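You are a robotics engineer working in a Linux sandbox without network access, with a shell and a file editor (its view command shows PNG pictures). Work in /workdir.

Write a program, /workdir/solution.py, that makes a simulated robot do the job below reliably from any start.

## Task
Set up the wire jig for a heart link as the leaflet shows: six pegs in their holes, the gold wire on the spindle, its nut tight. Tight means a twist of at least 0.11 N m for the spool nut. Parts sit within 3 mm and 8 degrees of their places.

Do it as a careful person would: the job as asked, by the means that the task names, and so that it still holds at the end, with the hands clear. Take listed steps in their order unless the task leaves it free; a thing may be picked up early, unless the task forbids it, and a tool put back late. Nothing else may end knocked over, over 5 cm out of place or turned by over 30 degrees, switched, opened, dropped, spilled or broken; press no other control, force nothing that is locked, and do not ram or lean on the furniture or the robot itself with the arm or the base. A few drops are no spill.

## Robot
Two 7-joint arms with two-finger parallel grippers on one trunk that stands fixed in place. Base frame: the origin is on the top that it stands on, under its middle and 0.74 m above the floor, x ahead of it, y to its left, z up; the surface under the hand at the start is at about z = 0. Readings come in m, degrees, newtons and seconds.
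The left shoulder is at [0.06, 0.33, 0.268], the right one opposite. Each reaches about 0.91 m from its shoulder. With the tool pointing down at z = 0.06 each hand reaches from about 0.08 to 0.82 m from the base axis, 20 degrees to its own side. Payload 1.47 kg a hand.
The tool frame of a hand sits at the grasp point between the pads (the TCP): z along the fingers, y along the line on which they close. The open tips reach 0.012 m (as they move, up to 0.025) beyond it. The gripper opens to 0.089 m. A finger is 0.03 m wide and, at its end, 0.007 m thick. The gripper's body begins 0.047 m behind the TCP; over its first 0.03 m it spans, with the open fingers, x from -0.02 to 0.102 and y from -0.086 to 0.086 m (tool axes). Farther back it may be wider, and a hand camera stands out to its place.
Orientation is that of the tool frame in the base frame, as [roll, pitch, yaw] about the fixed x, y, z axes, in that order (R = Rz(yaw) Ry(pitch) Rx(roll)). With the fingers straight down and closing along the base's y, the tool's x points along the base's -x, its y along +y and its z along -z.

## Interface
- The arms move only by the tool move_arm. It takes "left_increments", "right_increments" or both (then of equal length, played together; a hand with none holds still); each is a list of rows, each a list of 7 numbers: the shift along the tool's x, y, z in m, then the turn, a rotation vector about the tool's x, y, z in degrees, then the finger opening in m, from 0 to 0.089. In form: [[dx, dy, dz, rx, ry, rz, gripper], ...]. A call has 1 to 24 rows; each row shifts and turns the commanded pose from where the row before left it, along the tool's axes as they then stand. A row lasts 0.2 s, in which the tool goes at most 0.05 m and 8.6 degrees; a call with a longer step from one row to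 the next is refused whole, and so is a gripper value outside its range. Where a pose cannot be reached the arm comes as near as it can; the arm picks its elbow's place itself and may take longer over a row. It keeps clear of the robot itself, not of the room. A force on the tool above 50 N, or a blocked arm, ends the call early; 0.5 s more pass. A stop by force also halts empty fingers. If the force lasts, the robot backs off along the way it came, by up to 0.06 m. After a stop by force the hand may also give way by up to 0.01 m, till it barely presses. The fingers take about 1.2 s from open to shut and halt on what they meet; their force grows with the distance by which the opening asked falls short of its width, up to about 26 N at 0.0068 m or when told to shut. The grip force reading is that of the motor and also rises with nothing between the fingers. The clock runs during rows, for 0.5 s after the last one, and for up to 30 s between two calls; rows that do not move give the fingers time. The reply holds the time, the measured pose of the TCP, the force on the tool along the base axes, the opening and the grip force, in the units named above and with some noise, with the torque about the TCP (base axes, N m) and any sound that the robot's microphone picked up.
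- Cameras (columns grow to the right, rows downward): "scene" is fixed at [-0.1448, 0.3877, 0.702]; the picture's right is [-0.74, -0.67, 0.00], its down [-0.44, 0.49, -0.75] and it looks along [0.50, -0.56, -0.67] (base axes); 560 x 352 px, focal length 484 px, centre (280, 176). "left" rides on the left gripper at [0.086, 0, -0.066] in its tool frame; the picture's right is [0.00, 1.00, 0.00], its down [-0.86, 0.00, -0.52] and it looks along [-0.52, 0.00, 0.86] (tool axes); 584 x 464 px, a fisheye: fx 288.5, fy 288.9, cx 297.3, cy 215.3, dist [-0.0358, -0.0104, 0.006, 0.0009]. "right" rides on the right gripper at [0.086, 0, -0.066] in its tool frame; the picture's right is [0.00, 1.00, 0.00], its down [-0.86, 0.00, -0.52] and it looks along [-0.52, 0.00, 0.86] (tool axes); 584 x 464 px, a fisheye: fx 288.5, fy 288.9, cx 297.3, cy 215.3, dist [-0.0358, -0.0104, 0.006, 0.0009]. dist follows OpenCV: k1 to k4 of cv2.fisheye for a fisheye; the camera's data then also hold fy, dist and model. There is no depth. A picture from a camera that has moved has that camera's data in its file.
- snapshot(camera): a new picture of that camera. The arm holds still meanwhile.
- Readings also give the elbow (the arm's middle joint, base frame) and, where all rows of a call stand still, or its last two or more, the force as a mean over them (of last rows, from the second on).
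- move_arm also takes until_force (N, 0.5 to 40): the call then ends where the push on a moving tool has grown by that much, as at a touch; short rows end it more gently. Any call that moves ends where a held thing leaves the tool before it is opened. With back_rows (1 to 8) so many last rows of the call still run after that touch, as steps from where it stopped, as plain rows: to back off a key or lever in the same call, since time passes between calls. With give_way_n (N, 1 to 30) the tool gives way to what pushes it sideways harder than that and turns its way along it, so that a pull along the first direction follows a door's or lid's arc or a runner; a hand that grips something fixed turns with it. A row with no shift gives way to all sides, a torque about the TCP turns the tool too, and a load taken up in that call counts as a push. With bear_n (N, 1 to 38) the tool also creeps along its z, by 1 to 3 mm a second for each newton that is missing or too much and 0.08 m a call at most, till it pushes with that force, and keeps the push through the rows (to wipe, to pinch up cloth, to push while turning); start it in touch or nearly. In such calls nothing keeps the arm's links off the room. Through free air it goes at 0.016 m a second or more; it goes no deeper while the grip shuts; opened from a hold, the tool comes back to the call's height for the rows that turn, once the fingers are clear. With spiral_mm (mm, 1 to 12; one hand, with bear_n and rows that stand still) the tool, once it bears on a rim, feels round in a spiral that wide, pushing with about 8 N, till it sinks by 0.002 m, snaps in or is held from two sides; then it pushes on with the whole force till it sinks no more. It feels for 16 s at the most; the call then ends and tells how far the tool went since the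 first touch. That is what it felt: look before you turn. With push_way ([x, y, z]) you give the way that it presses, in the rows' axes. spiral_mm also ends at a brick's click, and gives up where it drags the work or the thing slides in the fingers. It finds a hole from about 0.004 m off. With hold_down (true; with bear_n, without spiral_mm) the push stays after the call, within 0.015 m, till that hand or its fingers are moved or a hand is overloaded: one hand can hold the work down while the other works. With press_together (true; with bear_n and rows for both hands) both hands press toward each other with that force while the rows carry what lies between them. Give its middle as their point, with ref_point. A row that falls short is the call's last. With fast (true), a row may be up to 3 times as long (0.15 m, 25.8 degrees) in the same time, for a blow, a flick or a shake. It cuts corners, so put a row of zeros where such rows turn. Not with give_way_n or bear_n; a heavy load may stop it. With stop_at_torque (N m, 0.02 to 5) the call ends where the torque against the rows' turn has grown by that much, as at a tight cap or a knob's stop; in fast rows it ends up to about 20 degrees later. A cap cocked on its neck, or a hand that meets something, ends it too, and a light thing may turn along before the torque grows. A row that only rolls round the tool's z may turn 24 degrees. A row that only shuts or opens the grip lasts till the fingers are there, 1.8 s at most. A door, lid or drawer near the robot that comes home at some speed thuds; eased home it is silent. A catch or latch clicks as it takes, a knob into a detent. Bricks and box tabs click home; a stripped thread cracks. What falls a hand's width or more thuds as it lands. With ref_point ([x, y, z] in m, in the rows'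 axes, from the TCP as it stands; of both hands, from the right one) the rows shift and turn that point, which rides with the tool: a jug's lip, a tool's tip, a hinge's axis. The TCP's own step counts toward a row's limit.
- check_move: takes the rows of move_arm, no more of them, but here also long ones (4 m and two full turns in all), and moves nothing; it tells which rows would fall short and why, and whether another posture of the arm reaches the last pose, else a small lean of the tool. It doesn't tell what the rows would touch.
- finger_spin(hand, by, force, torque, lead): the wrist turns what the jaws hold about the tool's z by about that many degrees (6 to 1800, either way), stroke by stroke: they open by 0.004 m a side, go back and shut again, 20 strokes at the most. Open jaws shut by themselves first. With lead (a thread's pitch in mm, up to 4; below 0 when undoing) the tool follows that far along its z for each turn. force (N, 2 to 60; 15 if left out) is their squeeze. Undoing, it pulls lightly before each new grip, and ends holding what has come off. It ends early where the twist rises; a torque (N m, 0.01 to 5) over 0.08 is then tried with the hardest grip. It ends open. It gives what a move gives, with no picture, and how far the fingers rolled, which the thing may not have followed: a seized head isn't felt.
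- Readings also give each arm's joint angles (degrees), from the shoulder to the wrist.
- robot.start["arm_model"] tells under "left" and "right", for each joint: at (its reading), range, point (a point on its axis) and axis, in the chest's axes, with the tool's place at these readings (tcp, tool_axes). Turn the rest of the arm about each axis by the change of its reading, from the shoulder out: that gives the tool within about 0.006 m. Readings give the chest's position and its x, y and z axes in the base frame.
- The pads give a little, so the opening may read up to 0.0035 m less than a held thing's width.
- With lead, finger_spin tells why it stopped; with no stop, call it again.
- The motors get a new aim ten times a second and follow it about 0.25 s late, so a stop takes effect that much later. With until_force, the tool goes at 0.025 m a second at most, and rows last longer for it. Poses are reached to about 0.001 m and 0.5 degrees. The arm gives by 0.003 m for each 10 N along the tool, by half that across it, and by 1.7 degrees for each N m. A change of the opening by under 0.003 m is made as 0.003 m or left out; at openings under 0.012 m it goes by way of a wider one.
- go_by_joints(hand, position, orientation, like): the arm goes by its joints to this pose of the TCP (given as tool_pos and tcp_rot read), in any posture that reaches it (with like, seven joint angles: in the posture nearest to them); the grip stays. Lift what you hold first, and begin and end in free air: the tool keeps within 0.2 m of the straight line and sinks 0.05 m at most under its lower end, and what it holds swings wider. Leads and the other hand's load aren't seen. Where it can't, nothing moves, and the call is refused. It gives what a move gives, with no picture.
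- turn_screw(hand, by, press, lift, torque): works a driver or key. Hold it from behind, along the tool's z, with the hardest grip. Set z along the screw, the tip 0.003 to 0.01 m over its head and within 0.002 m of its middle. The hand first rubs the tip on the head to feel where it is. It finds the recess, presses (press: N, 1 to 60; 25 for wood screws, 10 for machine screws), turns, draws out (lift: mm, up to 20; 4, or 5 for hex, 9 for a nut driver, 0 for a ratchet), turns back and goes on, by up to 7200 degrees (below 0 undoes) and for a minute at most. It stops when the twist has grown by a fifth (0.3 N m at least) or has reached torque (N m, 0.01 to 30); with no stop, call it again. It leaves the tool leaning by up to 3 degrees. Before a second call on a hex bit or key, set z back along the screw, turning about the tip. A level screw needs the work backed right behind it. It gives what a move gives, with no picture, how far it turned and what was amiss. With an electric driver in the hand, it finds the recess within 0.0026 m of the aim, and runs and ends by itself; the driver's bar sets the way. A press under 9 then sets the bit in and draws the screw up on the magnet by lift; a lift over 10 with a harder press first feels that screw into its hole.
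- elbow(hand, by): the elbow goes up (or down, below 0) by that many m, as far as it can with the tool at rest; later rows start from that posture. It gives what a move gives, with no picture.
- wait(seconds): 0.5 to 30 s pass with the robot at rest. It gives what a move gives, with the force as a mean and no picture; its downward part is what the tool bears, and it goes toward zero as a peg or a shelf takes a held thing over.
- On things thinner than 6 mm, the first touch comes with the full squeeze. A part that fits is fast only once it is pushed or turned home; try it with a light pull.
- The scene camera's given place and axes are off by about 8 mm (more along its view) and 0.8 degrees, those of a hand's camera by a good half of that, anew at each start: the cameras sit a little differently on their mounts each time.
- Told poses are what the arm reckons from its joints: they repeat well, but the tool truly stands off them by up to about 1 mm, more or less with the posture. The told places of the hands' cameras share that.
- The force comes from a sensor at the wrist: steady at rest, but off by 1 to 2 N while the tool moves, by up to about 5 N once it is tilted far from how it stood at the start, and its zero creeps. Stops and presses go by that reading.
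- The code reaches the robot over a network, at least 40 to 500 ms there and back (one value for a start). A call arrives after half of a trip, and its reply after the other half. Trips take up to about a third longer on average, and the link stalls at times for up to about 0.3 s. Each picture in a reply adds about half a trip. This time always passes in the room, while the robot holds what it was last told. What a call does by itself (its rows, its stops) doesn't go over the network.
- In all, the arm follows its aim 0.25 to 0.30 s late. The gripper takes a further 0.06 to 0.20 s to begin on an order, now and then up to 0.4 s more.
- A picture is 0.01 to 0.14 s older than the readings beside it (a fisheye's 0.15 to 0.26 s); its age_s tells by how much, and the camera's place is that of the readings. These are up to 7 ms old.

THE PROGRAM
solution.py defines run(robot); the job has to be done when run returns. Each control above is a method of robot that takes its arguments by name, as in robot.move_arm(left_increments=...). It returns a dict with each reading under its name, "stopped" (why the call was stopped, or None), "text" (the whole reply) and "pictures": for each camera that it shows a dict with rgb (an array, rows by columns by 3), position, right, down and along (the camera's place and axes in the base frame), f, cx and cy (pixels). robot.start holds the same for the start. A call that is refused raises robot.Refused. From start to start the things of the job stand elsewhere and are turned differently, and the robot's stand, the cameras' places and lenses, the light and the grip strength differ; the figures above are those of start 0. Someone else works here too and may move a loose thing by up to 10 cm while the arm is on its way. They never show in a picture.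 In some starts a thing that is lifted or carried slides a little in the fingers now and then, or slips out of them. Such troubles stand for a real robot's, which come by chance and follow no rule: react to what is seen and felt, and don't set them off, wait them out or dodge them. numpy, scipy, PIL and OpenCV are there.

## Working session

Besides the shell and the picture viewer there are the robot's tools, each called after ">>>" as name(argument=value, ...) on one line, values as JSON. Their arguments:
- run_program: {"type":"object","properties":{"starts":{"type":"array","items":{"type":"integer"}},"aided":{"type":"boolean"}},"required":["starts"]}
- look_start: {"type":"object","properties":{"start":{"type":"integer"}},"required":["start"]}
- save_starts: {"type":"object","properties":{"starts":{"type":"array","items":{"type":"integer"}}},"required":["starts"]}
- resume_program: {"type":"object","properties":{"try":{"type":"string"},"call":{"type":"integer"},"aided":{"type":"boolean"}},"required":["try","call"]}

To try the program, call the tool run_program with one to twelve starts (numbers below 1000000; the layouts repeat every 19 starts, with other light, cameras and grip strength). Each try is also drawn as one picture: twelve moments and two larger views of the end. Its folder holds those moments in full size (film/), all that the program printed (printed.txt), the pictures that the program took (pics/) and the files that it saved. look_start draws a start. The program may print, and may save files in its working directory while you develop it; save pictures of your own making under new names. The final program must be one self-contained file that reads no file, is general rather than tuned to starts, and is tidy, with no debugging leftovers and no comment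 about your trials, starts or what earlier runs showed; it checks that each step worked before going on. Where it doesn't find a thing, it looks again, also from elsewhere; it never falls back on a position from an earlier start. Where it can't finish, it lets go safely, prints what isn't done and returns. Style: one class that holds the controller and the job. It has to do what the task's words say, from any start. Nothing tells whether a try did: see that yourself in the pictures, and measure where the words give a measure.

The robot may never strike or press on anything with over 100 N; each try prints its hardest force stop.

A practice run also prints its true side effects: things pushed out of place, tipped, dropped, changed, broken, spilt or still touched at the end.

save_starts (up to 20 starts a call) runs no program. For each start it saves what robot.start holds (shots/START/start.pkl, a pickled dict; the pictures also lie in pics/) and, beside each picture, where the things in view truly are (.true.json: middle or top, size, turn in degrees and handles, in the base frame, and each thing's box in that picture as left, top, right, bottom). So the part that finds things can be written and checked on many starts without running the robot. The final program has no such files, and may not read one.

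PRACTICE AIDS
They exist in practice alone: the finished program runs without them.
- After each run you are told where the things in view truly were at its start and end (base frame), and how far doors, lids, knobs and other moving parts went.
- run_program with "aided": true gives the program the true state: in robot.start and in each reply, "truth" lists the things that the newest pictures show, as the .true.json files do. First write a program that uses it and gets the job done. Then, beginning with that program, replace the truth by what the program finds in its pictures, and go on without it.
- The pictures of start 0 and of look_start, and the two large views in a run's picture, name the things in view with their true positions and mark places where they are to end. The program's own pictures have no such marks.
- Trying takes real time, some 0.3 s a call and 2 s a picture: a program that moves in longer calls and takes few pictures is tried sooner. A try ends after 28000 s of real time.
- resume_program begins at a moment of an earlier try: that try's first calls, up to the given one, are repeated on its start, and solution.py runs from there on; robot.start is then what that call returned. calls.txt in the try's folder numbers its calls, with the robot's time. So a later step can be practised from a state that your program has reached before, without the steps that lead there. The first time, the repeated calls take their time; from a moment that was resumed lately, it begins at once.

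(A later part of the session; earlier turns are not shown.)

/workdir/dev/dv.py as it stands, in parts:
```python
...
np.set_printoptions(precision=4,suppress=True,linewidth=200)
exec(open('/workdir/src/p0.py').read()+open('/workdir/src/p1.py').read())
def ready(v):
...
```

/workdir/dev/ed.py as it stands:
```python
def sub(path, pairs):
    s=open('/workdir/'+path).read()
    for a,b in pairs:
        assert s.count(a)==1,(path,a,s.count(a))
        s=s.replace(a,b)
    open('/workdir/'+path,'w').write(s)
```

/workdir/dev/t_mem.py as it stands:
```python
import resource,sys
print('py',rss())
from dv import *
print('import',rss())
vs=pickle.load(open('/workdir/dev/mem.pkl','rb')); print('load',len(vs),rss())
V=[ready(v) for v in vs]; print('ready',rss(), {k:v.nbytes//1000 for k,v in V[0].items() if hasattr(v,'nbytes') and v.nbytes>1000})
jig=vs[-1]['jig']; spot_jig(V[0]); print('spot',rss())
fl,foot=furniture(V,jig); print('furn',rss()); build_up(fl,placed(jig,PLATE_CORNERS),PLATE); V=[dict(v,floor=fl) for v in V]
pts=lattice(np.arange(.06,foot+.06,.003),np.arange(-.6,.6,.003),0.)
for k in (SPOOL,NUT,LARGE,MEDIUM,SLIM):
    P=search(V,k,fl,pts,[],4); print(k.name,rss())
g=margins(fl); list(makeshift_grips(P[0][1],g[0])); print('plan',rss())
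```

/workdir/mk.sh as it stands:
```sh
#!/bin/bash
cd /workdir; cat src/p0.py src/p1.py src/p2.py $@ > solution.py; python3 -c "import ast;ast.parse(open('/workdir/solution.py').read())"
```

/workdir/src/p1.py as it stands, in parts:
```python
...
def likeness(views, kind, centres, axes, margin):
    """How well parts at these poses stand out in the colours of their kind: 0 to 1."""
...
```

```bash
cd /workdir; cat src/p1.py
```

```text
# ---------------------------------------------------------------- the parts

def flanks(eye, centre, axis, radius):
    """Directions across the axis, toward the eye and sideways, and the angle at which the sight grazes the wall."""
    sight = eye - centre
    radial = sight - dot(sight, axis) * axis + 1e-9
    toward = unit(radial)
    return toward, np.cross(axis, toward), np.arccos(np.minimum(radius / dot(radial, toward), 1))


def hidden(eye, points, part):
    """Which of the points the part hides from the eye."""
    result, inset = np.zeros(len(points), bool), part.kind.bevel + 1e-4
    start, sight = points - part.centre, eye - points
    height, climb = start @ part.axis, sight @ part.axis + 1e-9
    start, sight = start - height[:, None] * part.axis, sight - climb[:, None] * part.axis
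    nearest = -(start * sight).sum(1) / ((sight * sight).sum(1) + 1e-12)
    for radius, low, high in part.kind.cylinders:
        crossings = np.array([low + inset - height, high - inset - height]) / climb
        enter, leave = np.clip(np.sort(crossings, axis=0), 0, 1)
        miss = np.linalg.norm(start + np.clip(nearest, enter, leave)[:, None] * sight, axis=1)
        result |= (leave > enter) & (miss < radius - inset)
    return result


def outline(view, part, others):
    """Points on the edges of the part that the view shows, with the directions of these edges."""
    points, ways = [], []
    kind, centre, axis = part
    facing = np.sign((view["eye"] - centre) @ axis) * kind.half
    for radius, low, high in kind.cylinders + tuple((ring, facing, facing) for ring in kind.rings):
        toward, across, graze = flanks(view["eye"], centre, axis, radius)
        angles = np.linspace(0, 2 * np.pi, int(min(radius * 3000 + 4, 48)), endpoint=False)[:, None]
        bevel = kind.bevel * (high > low)
        for height in sorted({low + bevel, high - bevel}):
            points.append(centre + height * axis
                          + (radius - bevel) * (np.cos(angles) * toward + np.sin(angles) * across))
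            ways.append(np.cos(angles) * across - np.sin(angles) * toward)
        heights = np.arange(low + 0.001, high - 0.0005, 0.002)[:, None]
        for angle in (graze, -graze):
            points.append(centre + heights * axis + radius * (np.cos(angle) * toward + np.sin(angle) * across))
            ways.append(np.tile(axis, (len(heights), 1)))
    points, ways = np.vstack(points), np.vstack(ways)
    shown = in_sight(view, points) > 0.9
    for thing in (part, *others):
        if apart(thing.centre, centre) < 0.09:
            shown &= ~hidden(view["eye"], points, thing)
    return points[shown], ways[shown]


def edges(view, points, ways, reach):
    """Across each outline point: the normal in the picture, the distance to the edge found, and its clearness."""
    pixels = project(view, points)
    tangent = unit(project(view, points + 1e-4 * ways) - pixels)
    normal = tangent[:, ::-1] * (-1, 1)
    steps = np.arange(-reach - 1.5, reach + 1.6, 0.5)
    profile = sum(sample(view["colour"], (pixels + k * tangent)[:, None] + steps[:, None] * normal[:, None])
                  for k in (-1, 0, 1)) / 3
    slope = apart(profile[:, 4:], profile[:, :-4])
    steps, rows = steps[2:-2], np.arange(len(points))
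    best = np.argmax((slope * np.exp(-(steps / reach) ** 2))[:, 1:-1], axis=1) + 1
    before, peak, after = (slope[rows, best + k] for k in (-1, 0, 1))
    offset = steps[best] + 0.5 * np.clip((before - after) / (2 * np.minimum(before - 2 * peak + after, -1e-6)), -2, 2)
    return normal, offset, np.clip((peak - 2) / (3 + 0.1 * profile.mean((1, 2))), 0, 1)


def fitted(views, part, others, spread, frame=np.eye(3), reaches=(6, 5, 4, 3, 2, 2)):
    """The part moved onto the edges in the views; spread is its freedom along (mm) and about the axes of frame."""
    total, prior = np.zeros(6), np.diag(np.r_[np.divide(spread[:3], 1000), np.radians(spread[3:])] ** -2.0)
    for reach in reaches:
        stiffness, pull = prior.copy(), -prior @ total
        for view in views:
            points, ways = outline(view, part, others)
            if len(points) < 8:
                continue
            normal, offset, clear = edges(view, points, ways, reach)
            moves = [np.broadcast_to(axis, points.shape) for axis in frame.T]
            moves += [np.cross(axis, points - part.centre) for axis in frame.T]
            slopes = dot(project(view, points + 1e-4 * np.array(moves)) - project(view, points), normal)[..., 0] * 1e4
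            weighted = slopes * clear / (1 + (offset / (0.35 * reach)) ** 2)
            stiffness += weighted @ slopes.T
            pull += weighted @ offset
        step = np.linalg.solve(stiffness, pull)
        total += step
        part = Part(part.kind, part.centre + frame @ step[:3], Rotation.from_rotvec(frame @ step[3:]).apply(part.axis))
    return part


def hits(views, part, others):
    """For each point of the part's outline, how well it lies on an edge: 0 to 1."""
    found = [np.zeros(1)]
    for view in views:
        points, ways = outline(view, part, others)
        if len(points) >= 8:
            _, offset, clear = edges(view, points, ways, 2)
            found.append(clear * np.exp(-(offset / 1.3) ** 2))
    return np.concatenate(found)


def evidence(views, part, others):
    return (hits(views, part, others) - 0.4).sum()


def silhouettes(view, cylinder, centres, axes, grown):
    """Sixteen pixels round this cylinder of each of many parts, with the cylinder grown or shrunk by a margin."""
    centres, axes = centres[:, None], axes[:, None]
    radius, low, high = np.add(cylinder, (grown, -grown, grown))
    toward, across, graze = flanks(view["eye"], centres, axes, radius)
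    arc, side = np.linspace(-0.8, 0.8, 5)[:, None], np.array([[-0.5], [0.0], [0.5]])
    angles = np.concatenate([graze * arc, np.pi + (np.pi - graze) * arc, graze + 0 * side, -graze + 0 * side], axis=1)
    heights = (high + low) / 2 + (high - low) / 2 * np.r_[[[-1]] * 5, [[1]] * 5, side, side]
    heights = heights * np.where(dot(view["eye"] - centres, axes) > 0, 1, -1)
    return project(view, centres + heights * axes + radius * (np.cos(angles) * toward + np.sin(angles) * across))


def likeness(views, kind, centres, axes, margin):
    """How well parts at these poses stand out in the colours of their kind: 0 to 1."""
    total, weight = np.zeros((2, len(kind.colours), len(centres))) + [[[0]], [[0.02]]]
    for view, (k, colour) in itertools.product(views, enumerate(kind.colours)):
        inner, outer = (silhouettes(view, kind.cylinders[k], centres, axes, sign * margin) for sign in (-1, 1))
        nearness = in_sight(view, centres) * (0.25 / apart(centres, view["eye"])) ** 4 / 16
        shown = sample(view["open"], inner) * sample(view["open"], outer) * nearness[:, None]
        a, b = sample(view["colour"], inner), sample(view["colour"], outer)
        contrast = np.clip(apart(a, b) / (4 + 0.15 * (a + b).mean(-1)), 0, 1)
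        a, b = sample(view[colour], inner), sample(view[colour], outer)
        total[k] += (shown * (0.4 * contrast + 0.2 * a + 0.4 * np.maximum(a - b, 0))).sum(1)
        weight[k] += shown.sum(1)
    return (total / weight).max(0)


def credit(views, part, others):
    """Outline and colour together: 0 to 2."""
    return hits(views, part, others).mean() + likeness(views, part.kind, part.centre[None], part.axis[None], 0.002)[0]


def resting_height(kind, axis, level):
    """The height of a part's middle over a surface; in a rack or the plate an upright peg has its pin in a hole."""
    standing = max(radius * np.hypot(axis[0], axis[1]) - min(low * axis[2], high * axis[2])
                   for radius, low, high in kind.cylinders)
    return level + np.where((axis[2] > 0.999) & (level > RACK - 0.002), kind.half, standing)


def seeds(views, kind, ground, points, count):
    """Rough poses over these points where something of the kind's colour and size stands out most."""
    places, axes, found = [], [], []
    levels = height_at(ground, points)
    coloured = np.max([consensus(views, colour, points + UP * (levels + share * (2 * kind.half + kind.pin))[..., None])
                       for colour in kind.colours for share in (0.2, 0.8)], axis=0) > 0.3
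    near = cv2.dilate(coloured.astype(np.uint8), np.ones((5, 5))) * (height_at(views[0]["floor"], points) < 0.04) > 0
    points, levels = points[near], levels[near]
    for axis in (UP, -UP, *turn(UP, 0)[:2], *turn(UP, 45)[:2]):
        centres = points + UP * resting_height(kind, axis, levels)[:, None]
        face = int(kind is SPOOL and not axis[2])
        middles = centres + axis * np.mean(kind.cylinders[face][1:])
        centres = centres[np.maximum(*(consensus(views, kind.colours[face], middles + (0, y * kind.radius, 0))
                                       for y in (0, 0.7))) > 0.35]
        places.append(centres)
        axes.append(np.tile(axis, (len(centres), 1)))
    places, axes = np.vstack(places), np.vstack(axes)
    merit = likeness(views, kind, places, axes, min(0.6 * kind.radius, 0.004))
    while len(found) < count and merit.max(initial=0) > 0.35:
        found.append(Part(kind, places[merit.argmax()], axes[merit.argmax()]))
        merit[apart(places[:, :2], found[-1].centre[:2]) < kind.radius + kind.half + 0.002] = 0
    return found


def settled(views, part, others, levels):
    """The part fitted onto one of the levels; where it is nearly upright or level, it is made exactly so."""
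    tilt = angle_between(part.axis * np.sign(part.axis[2]), UP)
    if 7 < tilt < 82:
        return fitted(views, part, others, (10, 10, 0.6, 10, 10, 10), reaches=(4, 3, 2, 2))
    axis = unit(part.axis * ((0, 0, 1) if tilt < 45 else (1, 1, 0)))
    height = min(resting_height(part.kind, axis, levels), key=lambda z: abs(z - part.centre[2]))
    centre = np.r_[part.centre[:2], height if abs(height - part.centre[2]) < 0.004 else part.centre[2]]
    return fitted(views, Part(part.kind, centre, axis), others, (10, 10, 0.1, 0.001, 0.001, 10),
                  reaches=(6, 5, 4, 3, 2, 2)[2 * (part.kind.radius < 0.01):])


def oddness(part, ground, levels):
    """How unlikely a part is to rest so: afloat, on a narrow end, or leaning with nothing to lean on."""
    kind, centre, axis = part
    span, tilt = np.linspace(-1, 1, 7) * (kind.radius + kind.half), angle_between(axis, UP)
    propped = height_at(ground, centre + lattice(span, span, 0.0)).max() > underside(part) + 0.005
    if tilt < 1 or abs(tilt - 90) < 1:
        cost = tilt / 30 + 10 * (kind is SLIM and tilt < 1 and centre[2] < RACK + kind.half - 0.001)
    elif tilt > 179:
        cost = 5 + 10 * max(kind.half / kind.radius - 1, 0)
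    else:
        cost = 4 if kind is LARGE and 40 < tilt < 56 else 9 if propped else 25
    return cost + 1500 * max(abs(centre[2] - resting_height(kind, axis, levels)).min() - 0.0015, 0)


def loose_evidence(views, part, others):
    """The evidence for a pose when each view is allowed its own small error."""
    return sum(evidence([view], fitted([view], part, others, (0.2, 0.2, 0.01, 0.01, 0.01, 0.01), reaches=(2,)), others)
               for view in views)


def posed(views, guess, ground, others, trust=0):
    """The pose near the guess that explains the views best: upright, on its head, lying or leaning."""
    kind, seed, _ = guess
    leaning = [turn(UP, yaw) @ turn([0, 1, 0], tilt) @ UP for tilt, step in ((20, 60), (45, 30), (68, 24))
               for yaw in range(0, 360, step)]
    attitudes = [UP, -UP] + [turn(UP, yaw)[0] for yaw in range(0, 180, 15)] + leaning
    span = np.linspace(-1, 1, 5) * (kind.radius + 0.006)
    levels = np.unique(height_at(ground, seed + lattice(span, span, 0.0)).round(3))[:3]
    axes = np.repeat(attitudes, len(levels), axis=0)
    heights = np.concatenate([resting_height(kind, axis, levels) for axis in attitudes])
    sight = seed - views[0]["eye"]
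    centres = seed + (heights[:, None] - seed[2]) / sight[2] * sight
    steps = lattice((-1, 0, 1), (-1, 0, 1), 0.0).reshape(-1, 3)
    for size in max(kind.radius, 0.008) * np.array([0.45, 0.35, 0.22, 0.12]):
        trials = centres[:, None] + size * steps
        merit = likeness(views, kind, trials.reshape(-1, 3), np.repeat(axes, len(steps), axis=0),
                         min(size, 0.6 * kind.radius)).reshape(len(axes), -1)
        centres = trials[np.arange(len(axes)), merit.argmax(1)]
    ranked = np.argsort(-merit.max(1))
    options = [Part(kind, centres[k], axes[k]) for k in np.flatnonzero(abs(axes[:, 2]) == 1)]
    options += [Part(kind, centres[k], sign * axes[k]) for k in ranked[axes[ranked, 2] == 0][:2] for sign in (1, -1)]
    options += [fitted(views, Part(kind, centres[k], sign * axes[k]), others, (10, 10, 1, 12, 12, 12))
                for k in ranked[:3] for sign in (1, -1)]

    def judged(rough, bonus=0):
        part = settled(views, rough, others, levels)
        colour = 25 * len(views) * likeness(views, kind, part.centre[None], part.axis[None], 0.0015)[0]
        return colour + loose_evidence(views, part, others) - oddness(part, ground, levels) + bonus, part

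    scored = [judged(guess, trust), *map(judged, options)]
    _, lying = max(scored, key=lambda entry: entry[0] - 20 * (abs(entry[1].axis[2]) > 0.01))
    if kind.pin and abs(lying.axis[2]) < 0.01:
        scored += [judged(Part(kind, lying.centre + shift * kind.half * lying.axis, sign * lying.axis))
                   for shift in (-0.8, -0.4, 0.4, 0.8) for sign in (1, -1)]
    _, best = max(scored, key=first)
    return best._replace(axis=-best.axis) if kind is SPOOL and best.axis[2] < 0 else best


def overlap(a, b):
    """Whether two parts would take up the same room."""
    def enters(one, other):
        margin, offset = 0.6 * min(one.kind.radius, one.kind.half), one.centre - other.centre
        return (abs(offset @ other.axis) < other.kind.half + margin
                and np.linalg.norm(np.cross(offset, other.axis)) < other.kind.radius + margin)
    return enters(a, b) or enters(b, a)


def search(views, kind, ground, points, others, count):
    """Candidates for a part of this kind over these points, each with its credit, the most certain first.

    Credit is taken off for standing beyond the board, where the leaflet's pictures and the robot look like parts,
    and for touching a part of the same colour, whose rim may be all that is seen.
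    """
    found, kept = [], []
    for seed in seeds(views, kind, ground, points, count):
        showing = [view for view in views if in_sight(view, seed.centre[None])[0] > 0]
        nearest = sorted(showing, key=lambda view: apart(view["eye"], seed.centre))[:3]
        if nearest:
            part = posed(nearest, seed, ground, others)
            level = height_at(nearest[0]["floor"], part.centre[None])[0]
            astray = abs(level - np.array([MAT, RACK, PLATE])).min() > 1e-5
            touching = any(other.kind is not kind and set(other.kind.colours) & set(kind.colours) and
                           apart(other.centre[:2], part.centre[:2]) < other.kind.radius + kind.radius + 0.002
                           for other in others)
            found.append((credit(nearest, part, others) - 0.3 * astray - 0.3 * touching, part))
    for value, part in sorted(found, key=lambda entry: -entry[0]):
        if not any(overlap(part, other) for other in (*others, *(other for _, other in kept))):
            kept.append((value, part))
    return kept


def followed(view, part):
    """A held part fitted to the view. That tells depth poorly, so the part is held to the likeliest ways of sliding."""
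    closing = view["tool_axes"][:, 1]
    frame = np.column_stack([np.cross(closing, part.axis), closing, part.axis])
    trials = [((across, 0, 0), 0, (2, 0.5, 0.05, 0.3, 0.3, 0.3), 0) for across in (0, -0.003, 0.003)]
    trials += [((0, 0, along), 0, (0.05, 0.5, 2, 0.3, 0.3, 0.3), 1) for along in (-0.002, -0.005, -0.008)]
    trials += [((0, 0, along), tilt, (3, 0.5, 3, 0.3, 10, 0.3), 14) for along in (0, -0.005) for tilt in (0, -15, 15)]
    options = []
    for shift, tilt, spread, cost in trials:
        start = Part(part.kind, part.centre + frame @ shift, turn(closing, tilt) @ part.axis)
        option = fitted([view], start, [], spread, frame, (4, 3, 2, 2))
        across, _, along = (option.centre - part.centre) @ frame * 1000
        cost += np.clip(3 * (abs(across) - 1), 0, 6) + np.clip(3 * along, 0, 6) + 0.5 * max(-along - 2, 0)
        options.append((evidence([view], option, []) - cost, option))
    return max(options, key=first)[1]


def offered(views, part, closing):
    """A part that one hand holds out, fitted to the other's views. It may have slid, or swung about its lower end."""
    shifts = np.vstack([np.zeros(3), 0.004 * UP, -0.004 * UP, 0.004 * np.eye(3)[:2], -0.004 * np.eye(3)[:2]])
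    trials = [(shift, 0, free, cost) for shift in shifts for free, cost in ((0.1, 0), (8, 15))]
    trials += [(shift, tilt, 8, 25) for shift in shifts[:3] for tilt in (-36, -24, -12, 12, 24, 36)]
    options = []
    for shift, tilt, free, cost in trials:
        axis = turn(closing, tilt) @ part.axis
        start = Part(part.kind, part.centre + shift + part.kind.half * (axis - part.axis), axis)
        option = fitted(views, start, [], (3, 3, 3, free, free, free))
        options.append((loose_evidence(views, option, []) - cost, option))
    return max(options, key=first)[1]
```

```bash
cd /workdir; sed -n 1,330p src/p2.py
```

```text
# ---------------------------------------------------------------- the controller and the job

class JigSetter:
    """Drives both arms and does the job. A setback is raised as a RuntimeError and answered by a fresh survey."""

    def __init__(self, robot):
        self.robot, self.reading = robot, robot.start
        self.opening = dict.fromkeys(SIDE, OPEN)
        self.mat_tint = dict.fromkeys(SIDE, MAT_TINT)
        self.mount, self.held, self.parked = {}, {}, set()
        self.jig, self.furniture = None, np.zeros(MAP_SHAPE, np.float32)
        self.loose, self.done = [], []
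        self.doubted, self.failed, self.spots = [], [], []
        self.threaded, self.tight = None, False

    # ---- moving

    def pose(self, hand):
        axes = Rotation.from_euler("xyz", self.reading[hand + "_tcp_rot"], degrees=True).as_matrix()
        return np.array(self.reading[hand + "_tool_pos"]), axes

    def joints(self, hand):
        return np.array(self.reading[hand + "_joint angles"])

    def wound(self, hand):
        return winding(hand, *self.pose(hand), 180 + SIDE[hand] * self.joints(hand)[6])

    def flipped(self, hand):
        """Whether the upper arm or the wrist has rolled over, which puts the arm's stops elsewhere."""
        upper_roll, _, wrist_roll, wrist_bend = self.joints(hand)[2:6]
        return abs(upper_roll) > 100 or abs(wrist_roll) > 90 and wrist_bend < 0

    def gap(self, hand):
        return self.reading[hand + "_finger_gap"]

    def play(self, hand, rows, **options):
        self.parked.discard(hand)
        self.reading = self.robot.move_arm(**{hand + "_increments": rows}, **options)

    def grip(self, hand, opening):
        self.opening[hand] = opening
        self.play(hand, [[0] * 6 + [opening]])

    def rows_to(self, hand, position, axes, pace=0.045):
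        return rows_through(way(hand, self.pose(hand), self.wound(hand), (position, axes), pace), self.opening[hand])

    def go(self, hand, position, axes, pace=0.045, until_force=None):
        """Goes straight to a pose and tells whether the touch that was asked for came first."""
        for _ in range(8):
            rows = self.rows_to(hand, position, axes, pace)
            self.play(hand, rows[:24], **({"until_force": until_force} if until_force else {}))
            if self.reading["stopped"] or len(rows) <= 24:
                break
        stopped = self.reading["stopped"] or ""
        if until_force and stopped and "left the tool" not in stopped:
            return True
        if stopped or apart(self.pose(hand)[0], position) > 0.006:
            raise RuntimeError(f"the {hand} arm fell short: {stopped or 'out of reach'}")
        return False

    def line_up(self, hand, position, axes):
        for _ in range(3):
            self.go(hand, position, axes, 0.01)
            if apart(self.pose(hand)[0][:2], position[:2]) < 0.0004:
                break

    def draw_back(self, hand, shift, pace=0.02):
        position, axes = self.pose(hand)
        self.go(hand, position + shift, axes, pace)

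    def travel(self, hand, position, axes):
        """Goes to a pose, or to above it, at the least safe height. The wrist turns well away from the arm's base."""
        start, start_axes = self.pose(hand)
        stations = [(start, start_axes), (outward(hand, start, 0.29), start_axes),
                    (outward(hand, position, 0.29), axes), (position, axes)]
        if apart(start, position) < 0.08 and np.trace(start_axes.T @ axes) > 2.9:
            del stations[1:3]
        ground = self.ground(self.others() if self.jig is not None else ())
        ground = widened(np.where(ground > 0.3, 0, ground).clip(0.055), 10)
        poses = [pose for a, b in zip(stations, stations[1:])
                 for pose in way(hand, a, winding(hand, *a, self.wound(hand)), b, 0.015)]
        height = 0.012 + 0.026 * (hand in self.held) - min(
            clearance(ground, place * (1, 1, 0), place_axes, self.gap(hand)) for place, place_axes in poses)
        for place, place_axes in stations:
            place = risen(hand, place, height)
            if apart(place, self.pose(hand)[0]) > 0.002 or np.trace(place_axes.T @ self.pose(hand)[1]) < 2.999:
                self.go(hand, place, place_axes)

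    def reaches(self, hand, position, axes):
        self.park(OTHER[hand])
        above = outward(hand, position, 0.29) + 0.1 * UP, axes
        poses = way(hand, self.pose(hand), self.wound(hand), above)[:-1:6] + [above]
        poses += [(place, axes) for place in (risen(hand, position, 0.13), position - 0.04 * axes[:, 2], position,
                                              risen(hand, position, position[2] + 0.018))]
        verdict = self.robot.check_move(**{hand + "_increments": rows_through(poses, self.opening[hand])})
        return "fall short" not in verdict["text"]

    def swing(self, hand, position, axes, joints):
        """Goes by the joints to a pose, in the posture nearest to these. Tells whether there was a way."""
        orientation = Rotation.from_matrix(axes).as_euler("xyz", degrees=True)
        try:
            self.reading = self.robot.go_by_joints(hand=hand, position=position.tolist(),
                                                   orientation=orientation.tolist(), like=joints.tolist())
        except self.robot.Refused:
            return False
        return True

    def park(self, hand):
        """Takes the arm aside and into its usual posture; a wrist that is far from it unwinds in stages."""
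        if hand in self.parked:
            return
        position, axes = np.array([0.33, 0.44 * SIDE[hand], 0.25]), pointing_down(90 * SIDE[hand], 15)
        try:
            if self.jig is not None:
                self.travel(hand, position, axes)
        except RuntimeError:
            here, here_axes = self.pose(hand)
            self.play(hand, self.rows_to(hand, risen(hand, here, 0.24), here_axes))
        if not self.swing(hand, position, axes, PARKED_JOINTS):
            for wrist in np.linspace(self.joints(hand), PARKED_JOINTS, 13)[2:-1, 4:]:
                joints = np.r_[FOLDED_ARM, wrist]
                place, place_axes = tool_at(self.robot.start["arm_model"][hand], joints)
                self.swing(hand, place + self.reading["chest position"], place_axes, joints)
            if not self.swing(hand, position, axes, PARKED_JOINTS):
                self.travel(hand, position, axes)
        self.parked.add(hand)

    # ---- looking

    def look(self, hand):
        self.reading = self.robot.wait(seconds=0.5)
        picture = self.robot.snapshot(camera=hand)["pictures"][hand]
        view = prepared(picture, *self.pose(hand), self.gap(hand), self.mount.get(hand, MOUNT), self.mat_tint[hand])
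        self.mat_tint[hand] = view["mat_tint"]
        return view if self.jig is None else dict(view, floor=self.floor())

    def look_from(self, hand, position, axes):
        self.park(OTHER[hand])
        self.travel(hand, np.array(position), axes)
        if self.flipped(hand):
            self.park(hand)
            self.travel(hand, np.array(position), axes)
        return self.look(hand)

    def look_down_on(self, hand, place):
        axes = pointing_down(90 * SIDE[hand], 15)
        return self.look_from(hand, outward(hand, np.r_[(place - axes @ MOUNT[:3])[:2], 0.14], 0.27), axes)

    def sweep(self, hand, x, ys, yaw):
        self.grip(hand, OPEN)
        for y in ys:
            yield self.look_from(hand, (x, SIDE[hand] * y, 0.19), pointing_down(SIDE[hand] * yaw, 15))

    def find_jig(self, views):
        for view in views:
            pose = spot_jig(view)
            if pose is not None:
                self.jig = pose
                return view
        raise RuntimeError("the jig isn't seen")

    def calibrate(self, hand):
        """Finds the camera's place on its hand from pictures of the jig, taken all round."""
        upward = self.find_jig(self.sweep(hand, *JIG_STATIONS))["tool_axes"][2]
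        rough = MOUNT + np.r_[(PLATE - self.jig[2]) * upward, 0, 0, 0]
        views = [self.look_from(hand, np.r_[self.jig[:2], height], pointing_down(SIDE[hand] * yaw, lean))
                 for yaw, lean, height in ((90, 0, 0.17), (0, 25, 0.13), (0, 0, 0.13), (180, 0, 0.13), (180, 20, 0.13))]
        mount = calibrated([mounted(view, rough) for view in views], rough)
        if mount is None:
            raise RuntimeError(f"the {hand} camera's pictures of the jig don't agree")
        self.mount[hand] = mount

    def seated(self, step):
        return Part(step.kind, placed(self.jig, step.place), UP)

    def fixed(self):
        """The spindle and the parts that are in their places."""
        return [Part(ROD, placed(self.jig, (0, SPINDLE, ROD.half)), UP), *map(self.seated, self.done)]

    def others(self, part=None):
        return self.fixed() + [other for other in self.loose if other is not part]

    def floor(self):
        floor = self.furniture.copy()
        if self.jig is not None:
            build_up(floor, placed(self.jig, PLATE_CORNERS), PLATE)
        return floor

    def ground(self, parts):
        ground = self.floor()
        for rim in itertools.chain(*map(rims, parts)):
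            build_up(ground, rim, rim[:, 2].max())
        return ground

    def shown(self, views, step, rise=0.0):
        """The step's part as the views show it in its place, or so much above it; None where they don't."""
        expected = Part(step.kind, self.seated(step).centre + rise * UP, UP)
        others = [self.seated(other) for other in self.done if other is not step]
        part = fitted(views, expected, others, (1, 1, 1, 2, 2, 2), reaches=(4, 3, 2, 2))
        return part if apart(part.centre, expected.centre) < 0.0025 and credit(views, part, others) > 1.12 else None

    def inspect(self):
        """Finds the jig anew and notes which steps it shows as done."""
        hand = "left" if self.jig[1] > 0.04 else "right"
        self.find_jig(self.sweep(hand, *JIG_STATIONS))
        views = [self.look_from(hand, placed(self.jig, (0, y, 0.1)), pointing_down(yaw, lean))
                 for y, yaw, lean in ((-0.07, 270 if hand == "right" else 180, 0), (-0.03, 180, 0), (-0.03, 0, 0))]
        self.find_jig(views)
        nuts = [self.shown(views, STEPS[-1], rise) for rise in (0, 0.003, 0.006, 0.009)]
        self.threaded, self.tight = next(filter(None, nuts), None), self.tight and bool(nuts[0])
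        self.done = [step for step in STEPS[:-1] if self.shown(views, step)] + [STEPS[-1]] * self.tight
        return views

    def survey(self):
        """Maps the board and finds the parts that are still to be fitted, from more and more places if need be."""
        views, pending = self.inspect(), [step.kind for step in STEPS if step not in self.done]
        if self.threaded and not self.tight:
            pending.pop()
        for stations, extra, least, ahead in SWEEPS if pending else ():
            views += [view for hand in SIDE for view in self.sweep(hand, *stations)]
            self.furniture, edge = furniture(views, self.jig)
            floor, ground, self.loose, sure = self.floor(), self.ground(self.fixed()[1:]), [], []
            views = [dict(view, floor=floor) for view in views]
            points = lattice(np.arange(0.06, edge + 0.06, 0.003), np.arange(-0.6, 0.6, 0.003), 0.0)
            for kind in filter(pending.count, (SPOOL, NUT, LARGE, MEDIUM, SLIM)):
                found = search(views, kind, ground, points, self.others(), pending.count(kind) + extra)
                found = [(value - 0.25 * self.doubt(part), part) for value, part in found if value > least]
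                found = sorted(found, key=first, reverse=True)[:pending.count(kind)]
                self.loose += [part for _, part in found]
                sure += [kind for value, _ in found if value > least]
            if all(sure.count(kind) >= pending[:ahead].count(kind) for kind in pending):
                break

    def doubt(self, part):
        return sum(other.kind is part.kind and overlap(part, other) for other in self.doubted)

    def on_jig(self, part):
        return height_at(self.floor(), part.centre[None])[0] == np.float32(PLATE)

    def rank(self, part):
        """Parts that lie on the jig are taken first, then upright ones; those in doubt come last."""
        return 3 * self.doubt(part) - 4 * self.on_jig(part) - part.axis[2]

    # ---- planning

    def seating(self, hand, held, step, grounds):
        """The cost and the tool axes of the best way to set the held part in: with room, and the holes in sight."""
        options = []
        for yaw in range(0, 360, 15):
            position, axes = tool_for(held, self.seated(step).centre, UP, pointing_down(yaw + self.jig[3]))
            cost = strain(hand, position, axes) + 15 * apart((position + axes @ MOUNT[:3])[:2], self.jig[:2])
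            options.append((cost + crowding(grounds, position, axes, 2 * step.kind.radius + 0.006), axes))
        return min(options, key=first)

    def options(self, part, ways):
        """These ways to grip the part as grasps of either hand, with the costs that are quickly told."""
        openings = [(0.016, 0, 0), (0.009, 0, 1), (0.005, 0, 3)]
        if abs(part.axis[2]) < 0.1:
            openings += [(0.012, 0.0035, 3.5), (0.012, -0.0035, 3.5)]
        for (cost, purpose, tip, axes, width), hand in itertools.product(ways, SIDE):
            position = tip - tip_reach(width) * axes[:, 2]
            cost += strain(hand, position, axes) + 5 * max(-SIDE[hand] * position[1], 0)
            cost += abs(winding(hand, position, axes) - self.wound(hand)) / 200 + 0.5 * (hand in self.parked)
            tries = sum(other.hand == hand and apart(other.position, position) < 0.01
                        and np.trace(other.axes.T @ axes) > 2.9 for other in self.failed)
            cost += 6 * tries if tries < 2 else np.inf
            for spare, aside, penalty in openings:
                gap = max(width, 2 * part.kind.radius * (purpose == "pass")) + spare
                yield cost + penalty, Grasp(purpose, hand, position + aside * axes[:, 1], axes, width, gap)

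    def plan(self, part, step):
        """The best grasp of the part that has room and is in reach, or None. Makeshift ones come last."""
        seatings, reached = {}, {}
        for ways, grounds in grip_tiers(part, self.ground(self.others(part))):
            least, best = np.inf, None
            for cost, grasp in sorted(self.options(part, ways), key=first):
                if cost >= least:
                    break
                purpose, hand, position, axes, width, gap = grasp
                for back in (0, 0.02):
                    if cost < least:
                        gaps = gap, width, width / 2, SHUT
                        cost += crowding(grounds, position - back * axes[:, 2], axes, *gaps) / (1 + 100 * back)
                if cost < least and purpose == "seat":
                    held = in_tool(part, position, axes)
                    key = hand, *held.centre.round(3), *held.axis.round(1)
                    if key not in seatings:
                        seatings[key] = self.seating(hand, held, step, grounds)[0]
                    cost += seatings[key]
                if cost < least - 0.1:
                    key = hand, *axes.ravel().round(2), *(position[:2] // 0.005)
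                    if key not in reached:
                        reached[key] = self.reaches(hand, position, axes)
                    if reached[key]:
                        least, best = cost, grasp
            if best:
                return best
        return None

    # ---- handling

    def close_on(self, hand, part, width=None):
        """Shuts the fingers on the part and checks that they hold something, of this width if one is given."""
        self.grip(hand, SHUT)
        self.reading = self.robot.wait(seconds=0.5)
        if self.gap(hand) < 0.0015 or width and not -0.0035 < self.gap(hand) - width < 0.002:
            self.grip(hand, min(max(self.gap(hand), 2 * part.kind.radius) + 0.008, OPEN))
            raise RuntimeError(f"the fingers didn't close on the {part.kind.name}")
        self.held[hand] = in_tool(part, *self.pose(hand))

    def release(self, hand, spare):
        self.grip(hand, min(max(self.gap(hand), 2 * self.held.pop(hand).kind.radius) + spare, OPEN))

    def in_hand(self, hand, view):
        """Notes how the view shows the held part to sit in the fingers."""
        expected = carried(self.held[hand], *self.pose(hand))
        part = followed(view, expected)
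        if self.gap(hand) < 0.0015 or credit([view], part, []) < 0.6:
            raise RuntimeError(f"the {part.kind.name} isn't seen in the fingers")
        self.held[hand] = in_tool(part, *self.pose(hand))
        if angle_between(part.axis, expected.axis) > 14:
            raise RuntimeError(f"the {part.kind.name} has swung round in the fingers")

    def close_look(self, part, step):
        """Looks at the part from above and from where it is to be taken. Returns the views, its pose and the grasp."""
        others, ground = self.others(part), self.ground(self.fixed()[1:])
        views, grasp = [self.look_down_on("left" if part.centre[1] > 0 else "right", part.centre)], None
        for _ in range(5):
```

```bash
cd /workdir; sed -n 331,640p src/p2.py
```

```text
            self.loose = [other for other in self.loose if other is not part]
            part = posed(views, part, ground, others, 4 if grasp else 10)
            if credit(views, part, others) < (0.9 if grasp else 0.6):
                raise RuntimeError(f"the {part.kind.name} isn't where it was seen")
            self.loose.append(part)
            earlier, grasp = grasp, self.plan(part, step)
            if not grasp or earlier and grasp.hand == earlier.hand and np.trace(earlier.axes.T @ grasp.axes) > 2.9:
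                return views, part, grasp
            self.grip(grasp.hand, min(grasp.gap, OPEN))
            views.append(self.look_from(grasp.hand, grasp.position - 0.04 * grasp.axes[:, 2], grasp.axes))
        raise RuntimeError(f"the views of the {part.kind.name} don't agree")

    def reach_in(self, grasp):
        _, hand, position, axes, _, gap = grasp
        self.grip(hand, min(gap, OPEN))
        self.line_up(hand, position - 0.04 * axes[:, 2], axes)
        if self.go(hand, position, axes, 0.003, until_force=4):
            self.draw_back(hand, -0.001 * axes[:, 2])
        if apart(self.pose(hand)[0], position) > 0.0035:
            raise RuntimeError("the fingers met something on their way in")

    def set_aside(self, part):
        self.put_down(self.pick_up(part, step_for(part)).hand)

    def dig_out(self, part):
        """Undoes the last steps until a part that has fallen among the pegs can be taken off the jig."""
        while self.done and not self.plan(part, step_for(part)):
            self.loose.append(self.seated(self.done.pop()))
            self.set_aside(self.loose[-1])
        self.set_aside(part)

    def make_room(self, part):
        """Takes neighbours away from a part that is hemmed in, or else draws the part itself into the open."""
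        for other in sorted(self.loose, key=lambda other: apart(other.centre, part.centre) - other.kind.radius):
            close = apart(other.centre[:2], part.centre[:2]) < other.kind.radius + part.kind.radius + 0.04
            if close and other is not part and not self.doubt(other) and self.plan(other, step_for(other)):
                return self.set_aside(other)
        if self.on_jig(part) and self.done and self.doubt(part) > 1:
            return self.dig_out(part)
        options = [(cost + strain(hand, position, axes), hand, position, axes, shift) for hand in SIDE
                   for cost, position, axes, shift in drags(part, self.ground(self.others(part)))]
        for cost, hand, position, axes, shift in sorted(options, key=first)[:40]:
            if cost < np.inf and self.reaches(hand, position, axes):
                self.grip(hand, SHUT)
                self.travel(hand, position, axes)
                self.go(hand, position + 0.005 * UP, axes, 0.01, until_force=3)
                self.go(hand, position - 0.003 * UP, axes, 0.001, until_force=2)
                self.draw_back(hand, -0.001 * UP)
                self.go(hand, self.pose(hand)[0] + shift - 0.0005 * UP, axes, 0.002, until_force=8)
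                self.draw_back(hand, 0.03 * UP, 0.005)
                return

    def pick_up(self, part, step):
        """Takes the part and lifts it. Returns the grasp. Where that fails, the part and the grasp stay on record."""
        self.doubted.append(part)
        views, part, grasp = self.close_look(part, step)
        if not grasp or self.doubt(part) == 4:
            self.make_room(part)
            raise RuntimeError(f"the {part.kind.name} was hemmed in")
        hand, closing = grasp.hand, grasp.axes[:, 1]
        self.failed.append(grasp)
        self.reach_in(grasp)
        views.append(self.look(hand))
        near = fitted(views, part, self.others(part), (2, 2, 0.1, 0.1, 0.1, 2), reaches=(4, 3, 2, 2))
        aside = (near.centre - part.centre + grasp.position - self.pose(hand)[0]) @ closing
        if abs(aside) > 0.0008:
            self.draw_back(hand, aside * closing)
        self.close_on(hand, near, None if grasp.purpose == "move" else grasp.width)
        del self.loose[-1], self.doubted[-1], self.failed[-1]
        position, axes = self.pose(hand)
        self.go(hand, risen(hand, position, position[2] + 0.018), axes, 0.004)
        return grasp

    def resting_place(self, hand):
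        """The tool pose that sets the held part down with room to take it anew; failing that, just below."""
        held, ground = self.held[hand], self.ground(self.others())
        room = cv2.distanceTransform((abs(ground - MAT) < 0.001).astype(np.uint8), cv2.DIST_L2, 3) / 1000
        spots = lattice(np.arange(0.2, 0.46, 0.015), np.arange(-0.48, 0.48, 0.015), MAT).reshape(-1, 3)
        costs = 6 * apart(spots, self.pose(hand)[0]) - 150 * np.minimum(height_at(room, spots), 0.065)
        costs += sum(60 * np.maximum(0.26 - apart(spots[:, :2], middle[:2]), 0) for middle in SHOULDER.values())
        costs += sum(1.5 * (apart(spots[:, :2], used[:2]) < 0.04) for used in self.spots)
        options, grounds, lean = [], margins(ground), laying(held)[1]
        for k, yaw in itertools.product(np.argsort(costs)[:300:5], range(0, 360, 30)):
            axes = pointing_down(yaw, lean)
            part = carried(held, np.zeros(3), axes)
            height = max(-underside(part), 0.001 - (gripper_skin(round(self.gap(hand), 3)) @ axes[2]).min())
            position = spots[k] - part.centre * (1, 1, 0) + height * UP
            anew = (spots[k] + 0.027 * UP, pointing_down(yaw))
            if abs(part.axis[2]) < 0.7:
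                anew = (anew[0] - 0.018 * part.axis * (1, 1, 0), pointing_down(heading(part.axis)))
            cost = costs[k] + strain(hand, position, axes) + strain(hand, *anew)
            options.append((cost + abs(winding(hand, position, axes) - self.wound(hand)) / 200, (position, axes), anew))
        gap = min(max(self.gap(hand), 2 * held.kind.radius) + 0.02, OPEN)
        for cost, (position, axes), anew in sorted(options, key=first):
            if cost < np.inf and crowding(grounds, position + 0.002 * UP, axes, gap) < 1:
                if crowding(grounds, *anew, gap) < 1 and self.reaches(hand, position, axes):
                    return position, axes
        position, axes = self.pose(hand)
        return np.r_[outward(hand, position, 0.25)[:2], 0.03], axes

    def put_down(self, hand):
        position, axes = self.resting_place(hand)
        self.spots.append(position)
        self.travel(hand, position, axes)
        if not self.go(hand, position + 0.004 * UP, axes, 0.01, until_force=3):
            self.go(hand, position, axes, 0.001, until_force=2)
        self.loose.append(carried(self.held[hand], *self.pose(hand)))
        self.release(hand, 0.012)
        self.draw_back(hand, -0.04 * axes[:, 2], 0.01)

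    def hand_over(self, giver):
        """Holds out the part's head for the other hand, which takes it from there. Returns that hand."""
        taker, side, kind = OTHER[giver], SIDE[giver], self.held[giver].kind
        across = abs(self.held[giver].axis[0]) > 0.7
        toward, axes = np.array([0.0, -side, 0.0]), pointing_down(-90 * side, 90)
        offer = pointing_down(270 * side) if across else pointing_down(90 * side, 90)
        self.travel(giver, *tool_for(self.held[giver], HAND_OVER, toward, offer))
        self.grip(taker, 2 * kind.radius + 0.016)
        self.travel(taker, HAND_OVER + 0.15 * toward, axes)
        views = []
        for distance, drop in ((0.09, 0.05), (0.06, 0.0)):
            self.go(taker, HAND_OVER + distance * toward - drop * UP, axes)
            views.append(self.look(taker))
        position, giver_axes = self.pose(giver)
        part = offered(views, carried(self.held[giver], position, giver_axes), giver_axes[:, 1])
        if self.gap(giver) < 0.0015 or credit(views, part, []) < 0.6:
            raise RuntimeError(f"the {kind.name} isn't seen in the fingers")
        covered = ((position + gripper_skin(0.004) @ giver_axes.T - part.centre) @ part.axis)[:400].max()
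        depth = min(kind.depth, kind.half - covered - 0.002)
        head = Part(kind, (0, 0, tip_reach(2 * kind.radius) - depth + kind.half), -UP)
        position, axes = tool_for(head, part.centre, part.axis, axes)
        self.line_up(taker, position - 0.025 * axes[:, 2], axes)
        self.go(taker, position, axes, 0.002, until_force=4)
        self.close_on(taker, part, 2 * kind.radius)
        self.release(giver, 0.012)
        self.draw_back(giver, -0.06 * giver_axes[:, 2])
        self.draw_back(taker, 0.08 * toward)
        self.park(giver)
        self.park(taker)
        return taker

    def fetch(self, step):
        """Gets a part for the step into a hand with its head toward the wrist. Returns that hand."""
        for _ in range(5):
            parts = [part for part in self.loose if part.kind is step.kind]
            if not parts:
                raise RuntimeError(f"no {step.kind.name} is seen")
            grasp = self.pick_up(min(parts, key=self.rank), step)
            if grasp.purpose != "move":
                return self.hand_over(grasp.hand) if grasp.purpose == "pass" else grasp.hand
            self.put_down(grasp.hand)
        raise RuntimeError(f"the {step.kind.name} won't lie so that it can be taken")

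    def over_place(self, hand, step, height, axes):
        """The tool pose that holds the part upright with its foot so high above where it starts to go on."""
        foot = np.r_[step.place[:2], step.entry - PLATE + height]
        centre = placed(self.jig, foot) + (step.kind.half + step.kind.pin) * UP
        return tool_for(self.held[hand], centre, UP, axes)

    def sunk(self, hand, step):
        return step.entry + self.jig[2] - PLATE - underside(carried(self.held[hand], *self.pose(hand)))

    def bring(self, hand, step):
        """Carries the held part to just above its place, wherever the jig now stands. Returns the tool's axes."""
        for _ in range(3):
            cost, axes = self.seating(hand, self.held[hand], step, margins(self.ground(self.others())))
            if cost == np.inf:
                raise RuntimeError(f"there is no room to set the {step.kind.name} in")
            self.park(OTHER[hand])
            self.travel(hand, *self.over_place(hand, step, 0.02, axes))
            (position, _), expected = self.pose(hand), self.jig
            self.in_hand(hand, self.find_jig(self.look_from(hand, position + rise * UP, axes) for rise in (0, 0.06)))
            if apart(self.jig[:3], expected[:3]) < 0.005:
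                break
        self.travel(hand, *self.over_place(hand, step, 0.02, axes))
        self.go(hand, *self.over_place(hand, step, 0.006, axes), 0.004, until_force=4)
        return axes

    def seat(self, hand, step):
        """Sets the held part on. A touch on the rim tells how it sits in the fingers, and so mends the next aim."""
        axes, home = self.bring(hand, step), 0.65 * step.push
        for attempt in range(5):
            view = self.look(hand)
            pose, count = fit_jig(view, self.jig)
            if count < 6 or apart(pose[:3], self.jig[:3]) > 0.004:
                raise RuntimeError("the jig isn't where it was seen")
            self.jig = pose
            self.in_hand(hand, view)
            self.line_up(hand, *self.over_place(hand, step, 0.003, axes))
            if not self.go(hand, *self.over_place(hand, step, -0.003, axes), 0.0008, until_force=4):
                self.go(hand, *self.over_place(hand, step, -step.push - 0.003, axes), 0.0015, until_force=4)
            sunk, still, down = self.sunk(hand, step), [0] * 6 + [SHUT], (-axes[2]).tolist()
            if sunk < min(home, 0.0065):
                held, sight = self.held[hand], self.held[hand].centre - self.mount[hand][:3]
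                self.held[hand] = held._replace(centre=held.centre + sight * sunk / (axes[2] @ sight))
                if attempt % 2:
                    self.play(hand, [still] * 2, bear_n=8, spiral_mm=3, push_way=down)
            elif sunk < home:
                self.play(hand, [still] * 24, bear_n=8, push_way=down)
            if self.sunk(hand, step) >= home:
                return
            self.draw_back(hand, (0.005 + max(self.sunk(hand, step), 0)) * UP, 0.004)
        raise RuntimeError(f"the {step.kind.name} doesn't go on")

    def tighten(self, hand, lead):
        """Runs the nut between the fingers down until it is tight."""
        self.held.pop(hand, None)
        for _ in range(4):
            self.reading = self.robot.finger_spin(hand=hand, by=900, force=15, torque=NUT_TORQUE, lead=lead)
            self.tight = "rose to the torque" in (self.reading["stopped"] or "")
            if self.tight:
                break
        self.grip(hand, 2 * NUT.radius + 0.012)

    def do(self, step):
        if step.kind is NUT and self.threaded:
            grasp = self.plan(self.threaded, step)
            if not grasp:
                raise RuntimeError("the nut on the spindle can't be reached")
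            hand, rise = grasp.hand, self.threaded.centre[2] - self.seated(step).centre[2]
            self.park(OTHER[hand])
            self.travel(hand, grasp.position, grasp.axes)
            self.reach_in(grasp)
            self.tighten(hand, NUT_LEAD if rise > 0.002 else 0.1)
        else:
            hand = self.fetch(step)
            self.seat(hand, step)
            if step.kind is NUT:
                self.tighten(hand, NUT_LEAD)
            else:
                self.release(hand, 0.006)
        self.draw_back(hand, 0.035 * UP, 0.006)
        if step.kind is NUT and not self.tight:
            raise RuntimeError("the nut doesn't get tight")
        if not self.shown([self.look(hand)], step):
            raise RuntimeError(f"the {step.kind.name} isn't seen in its place")
        self.done.append(step)

    def clear_hands(self):
        """Sets down what is still held and parks both arms."""
        self.reading = self.robot.wait(seconds=1)
        for hand in sorted(SIDE, key=lambda hand: hand in self.held):
            self.park(hand)
            if hand in self.held and self.gap(hand) > 0.0015:
                self.put_down(hand)
                self.park(hand)
            self.held.pop(hand, None)

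    def let_go(self):
        """Lowers what is still held onto whatever lies below, and opens the fingers."""
        for hand in list(self.held):
            position, axes = self.pose(hand)
            self.go(hand, position * (1, 1, 0), axes, 0.01, until_force=3)
            self.release(hand, 0.012)
            self.draw_back(hand, 0.06 * UP)

    def go_on(self):
        """Takes stock and does the steps that are left, in their order."""
        self.clear_hands()
        for hand in SIDE:
            if hand not in self.mount:
                self.calibrate(hand)
        self.survey()
        for step in STEPS:
            if step not in self.done:
                self.do(step)
        self.inspect()

    def attempt(self, action):
        try:
            action()
        except (RuntimeError, self.robot.Refused) as setback:
            print(f"Setback: {setback}.")
            return False
        return True

    def work(self):
        furthest, fruitless = 0, 0
        while len(self.done) < len(STEPS) and fruitless < 8:
            self.attempt(self.go_on)
            fruitless = 0 if len(self.done) > furthest else fruitless + 1
            furthest = max(furthest, len(self.done))
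        if not any(self.attempt(self.clear_hands) for _ in range(3)):
            self.attempt(self.let_go)
        missing = [step.kind.name for step in STEPS if step not in self.done]
        print("Not done: " + ", ".join(missing) + "." if missing else "The jig is set up and its nut is tight.")


def run(robot):
    JigSetter(robot).work()
```

```bash
cd /workdir; cat dev/ed.py dev/dv.py; cd dev; python3 - <<'E'
from ed import sub
sub('/workdir/src/p1.py', [("""    merit = likeness(views, kind, places, axes, min(0.6 * kind.radius, 0.004))
""", """    batches = zip(*(np.array_split(values, len(places) // 3000 + 1) for values in (places, axes)))
    merit = np.concatenate([likeness(views, kind, *batch, min(0.6 * kind.radius, 0.004)) for batch in batches])
""")])
E
cd ..; ./mk.sh; cd dev; time python3 t_mem.py
```

```text
def sub(path, pairs):
    s=open('/workdir/'+path).read()
    for a,b in pairs:
        assert s.count(a)==1,(path,a,s.count(a))
        s=s.replace(a,b)
    open('/workdir/'+path,'w').write(s)
import pickle,glob,sys,numpy as np,cv2,time
np.set_printoptions(precision=4,suppress=True,linewidth=200)
exec(open('/workdir/src/p0.py').read()+open('/workdir/src/p1.py').read())
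def ready(v):
    m=np.r_[v['tool_axes'].T@(v['eye']-v['tool']),Rotation.from_matrix(v['tool_axes'].T@v['axes']).as_rotvec()]
    return prepared(v,v['tool'],v['tool_axes'],v['gap'],m,np.array([-.195,-.05,4.1]))
def load(run):
    f=glob.glob(f'/workdir/runs/{run}/views.pkl')[0]
    return pickle.load(open(f,'rb'))
def save(n,im): cv2.imwrite(n,np.clip(im,0,255).astype(np.uint8)[...,::-1] if im.ndim==3 else np.clip(im,0,255).astype(np.uint8))
def grid(ims,n):
    ims=list(ims)
    while len(ims)%n: ims.append(ims[0]*0)
    return np.vstack([np.hstack(ims[i:i+n]) for i in range(0,len(ims),n)])
def crop(v,P,half=40,z=3,gain=1.0,pts=None,im=None):
    u,w=project(v,np.array(P))
    M=np.array([[1/z,0,u-half],[0,1/z,w-half]])
    im=cv2.warpAffine(v['rgb'] if im is None else im,M,(round(2*half*z),round(2*half*z)),flags=cv2.INTER_CUBIC|cv2.WARP_INVERSE_MAP)
    im=cv2.convertScaleAbs(im,alpha=gain)
    if pts is not None:
        for q in project(v,pts): cv2.circle(im,(int(round((q[0]-u+half)*z)),int(round((q[1]-w+half)*z))),1,(255,0,0),-1)
    return im
KN={'large peg':LARGE,'slim peg':SLIM,'medium peg':MEDIUM,'jig spool':SPOOL,'spool nut':NUT}
def truths(vs):
    T={}
    for v in vs:
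        for t in v['truth'] or []:
            if t['name'] in KN: T[(t['name'],tuple(t['centre']))]=t
    return list(T.values())
def mid(p): return p.centre-p.axis*p.kind.pin/2
def tilt(p): return np.degrees(np.arccos(np.clip(p.axis[2],-1,1)))
RUNS=[r.split('/')[-1] for r in sorted(glob.glob('/workdir/runs/009*'))]+['008_start5']
NK={k.name:k for k in KN.values()}
def des(q): return Part(NK[q[0]],q[1],q[2])
def overlay(v,p,others,half=45,size=320):
    return crop(v,p.centre,half,size/2/half,1.25,outline(v,p,others)[0])
py [10, 10]
import [95, 95]
load 9 [102, 102]
ready [178, 178] {'rgb': 812, 'colour': 3251, 'red': 1083, 'open': 270, 'green': 270, 'wood': 270, 'white': 270, 'pink': 270, 'black': 270, 'brass': 270}
spot [181, 181]
furn [236, 191]
spool [236, 180]
spool nut [236, 182]
large peg [511, 184]
medium peg [511, 194]
slim peg [511, 202]
plan [511, 203]Traceback (most recent call last):
  File "<stdin>", line 2, in <module>
  File "/workdir/dev/ed.py", line 2, in sub
    s=open('/workdir/'+path).read()
      ~~~~^^^^^^^^^^^^^^^^^^
FileNotFoundError: [Errno 2] No such file or directory: '/workdir//workdir/src/p1.py'

real	1m11.414s
user	1m11.400s
sys	0m2.502s
```

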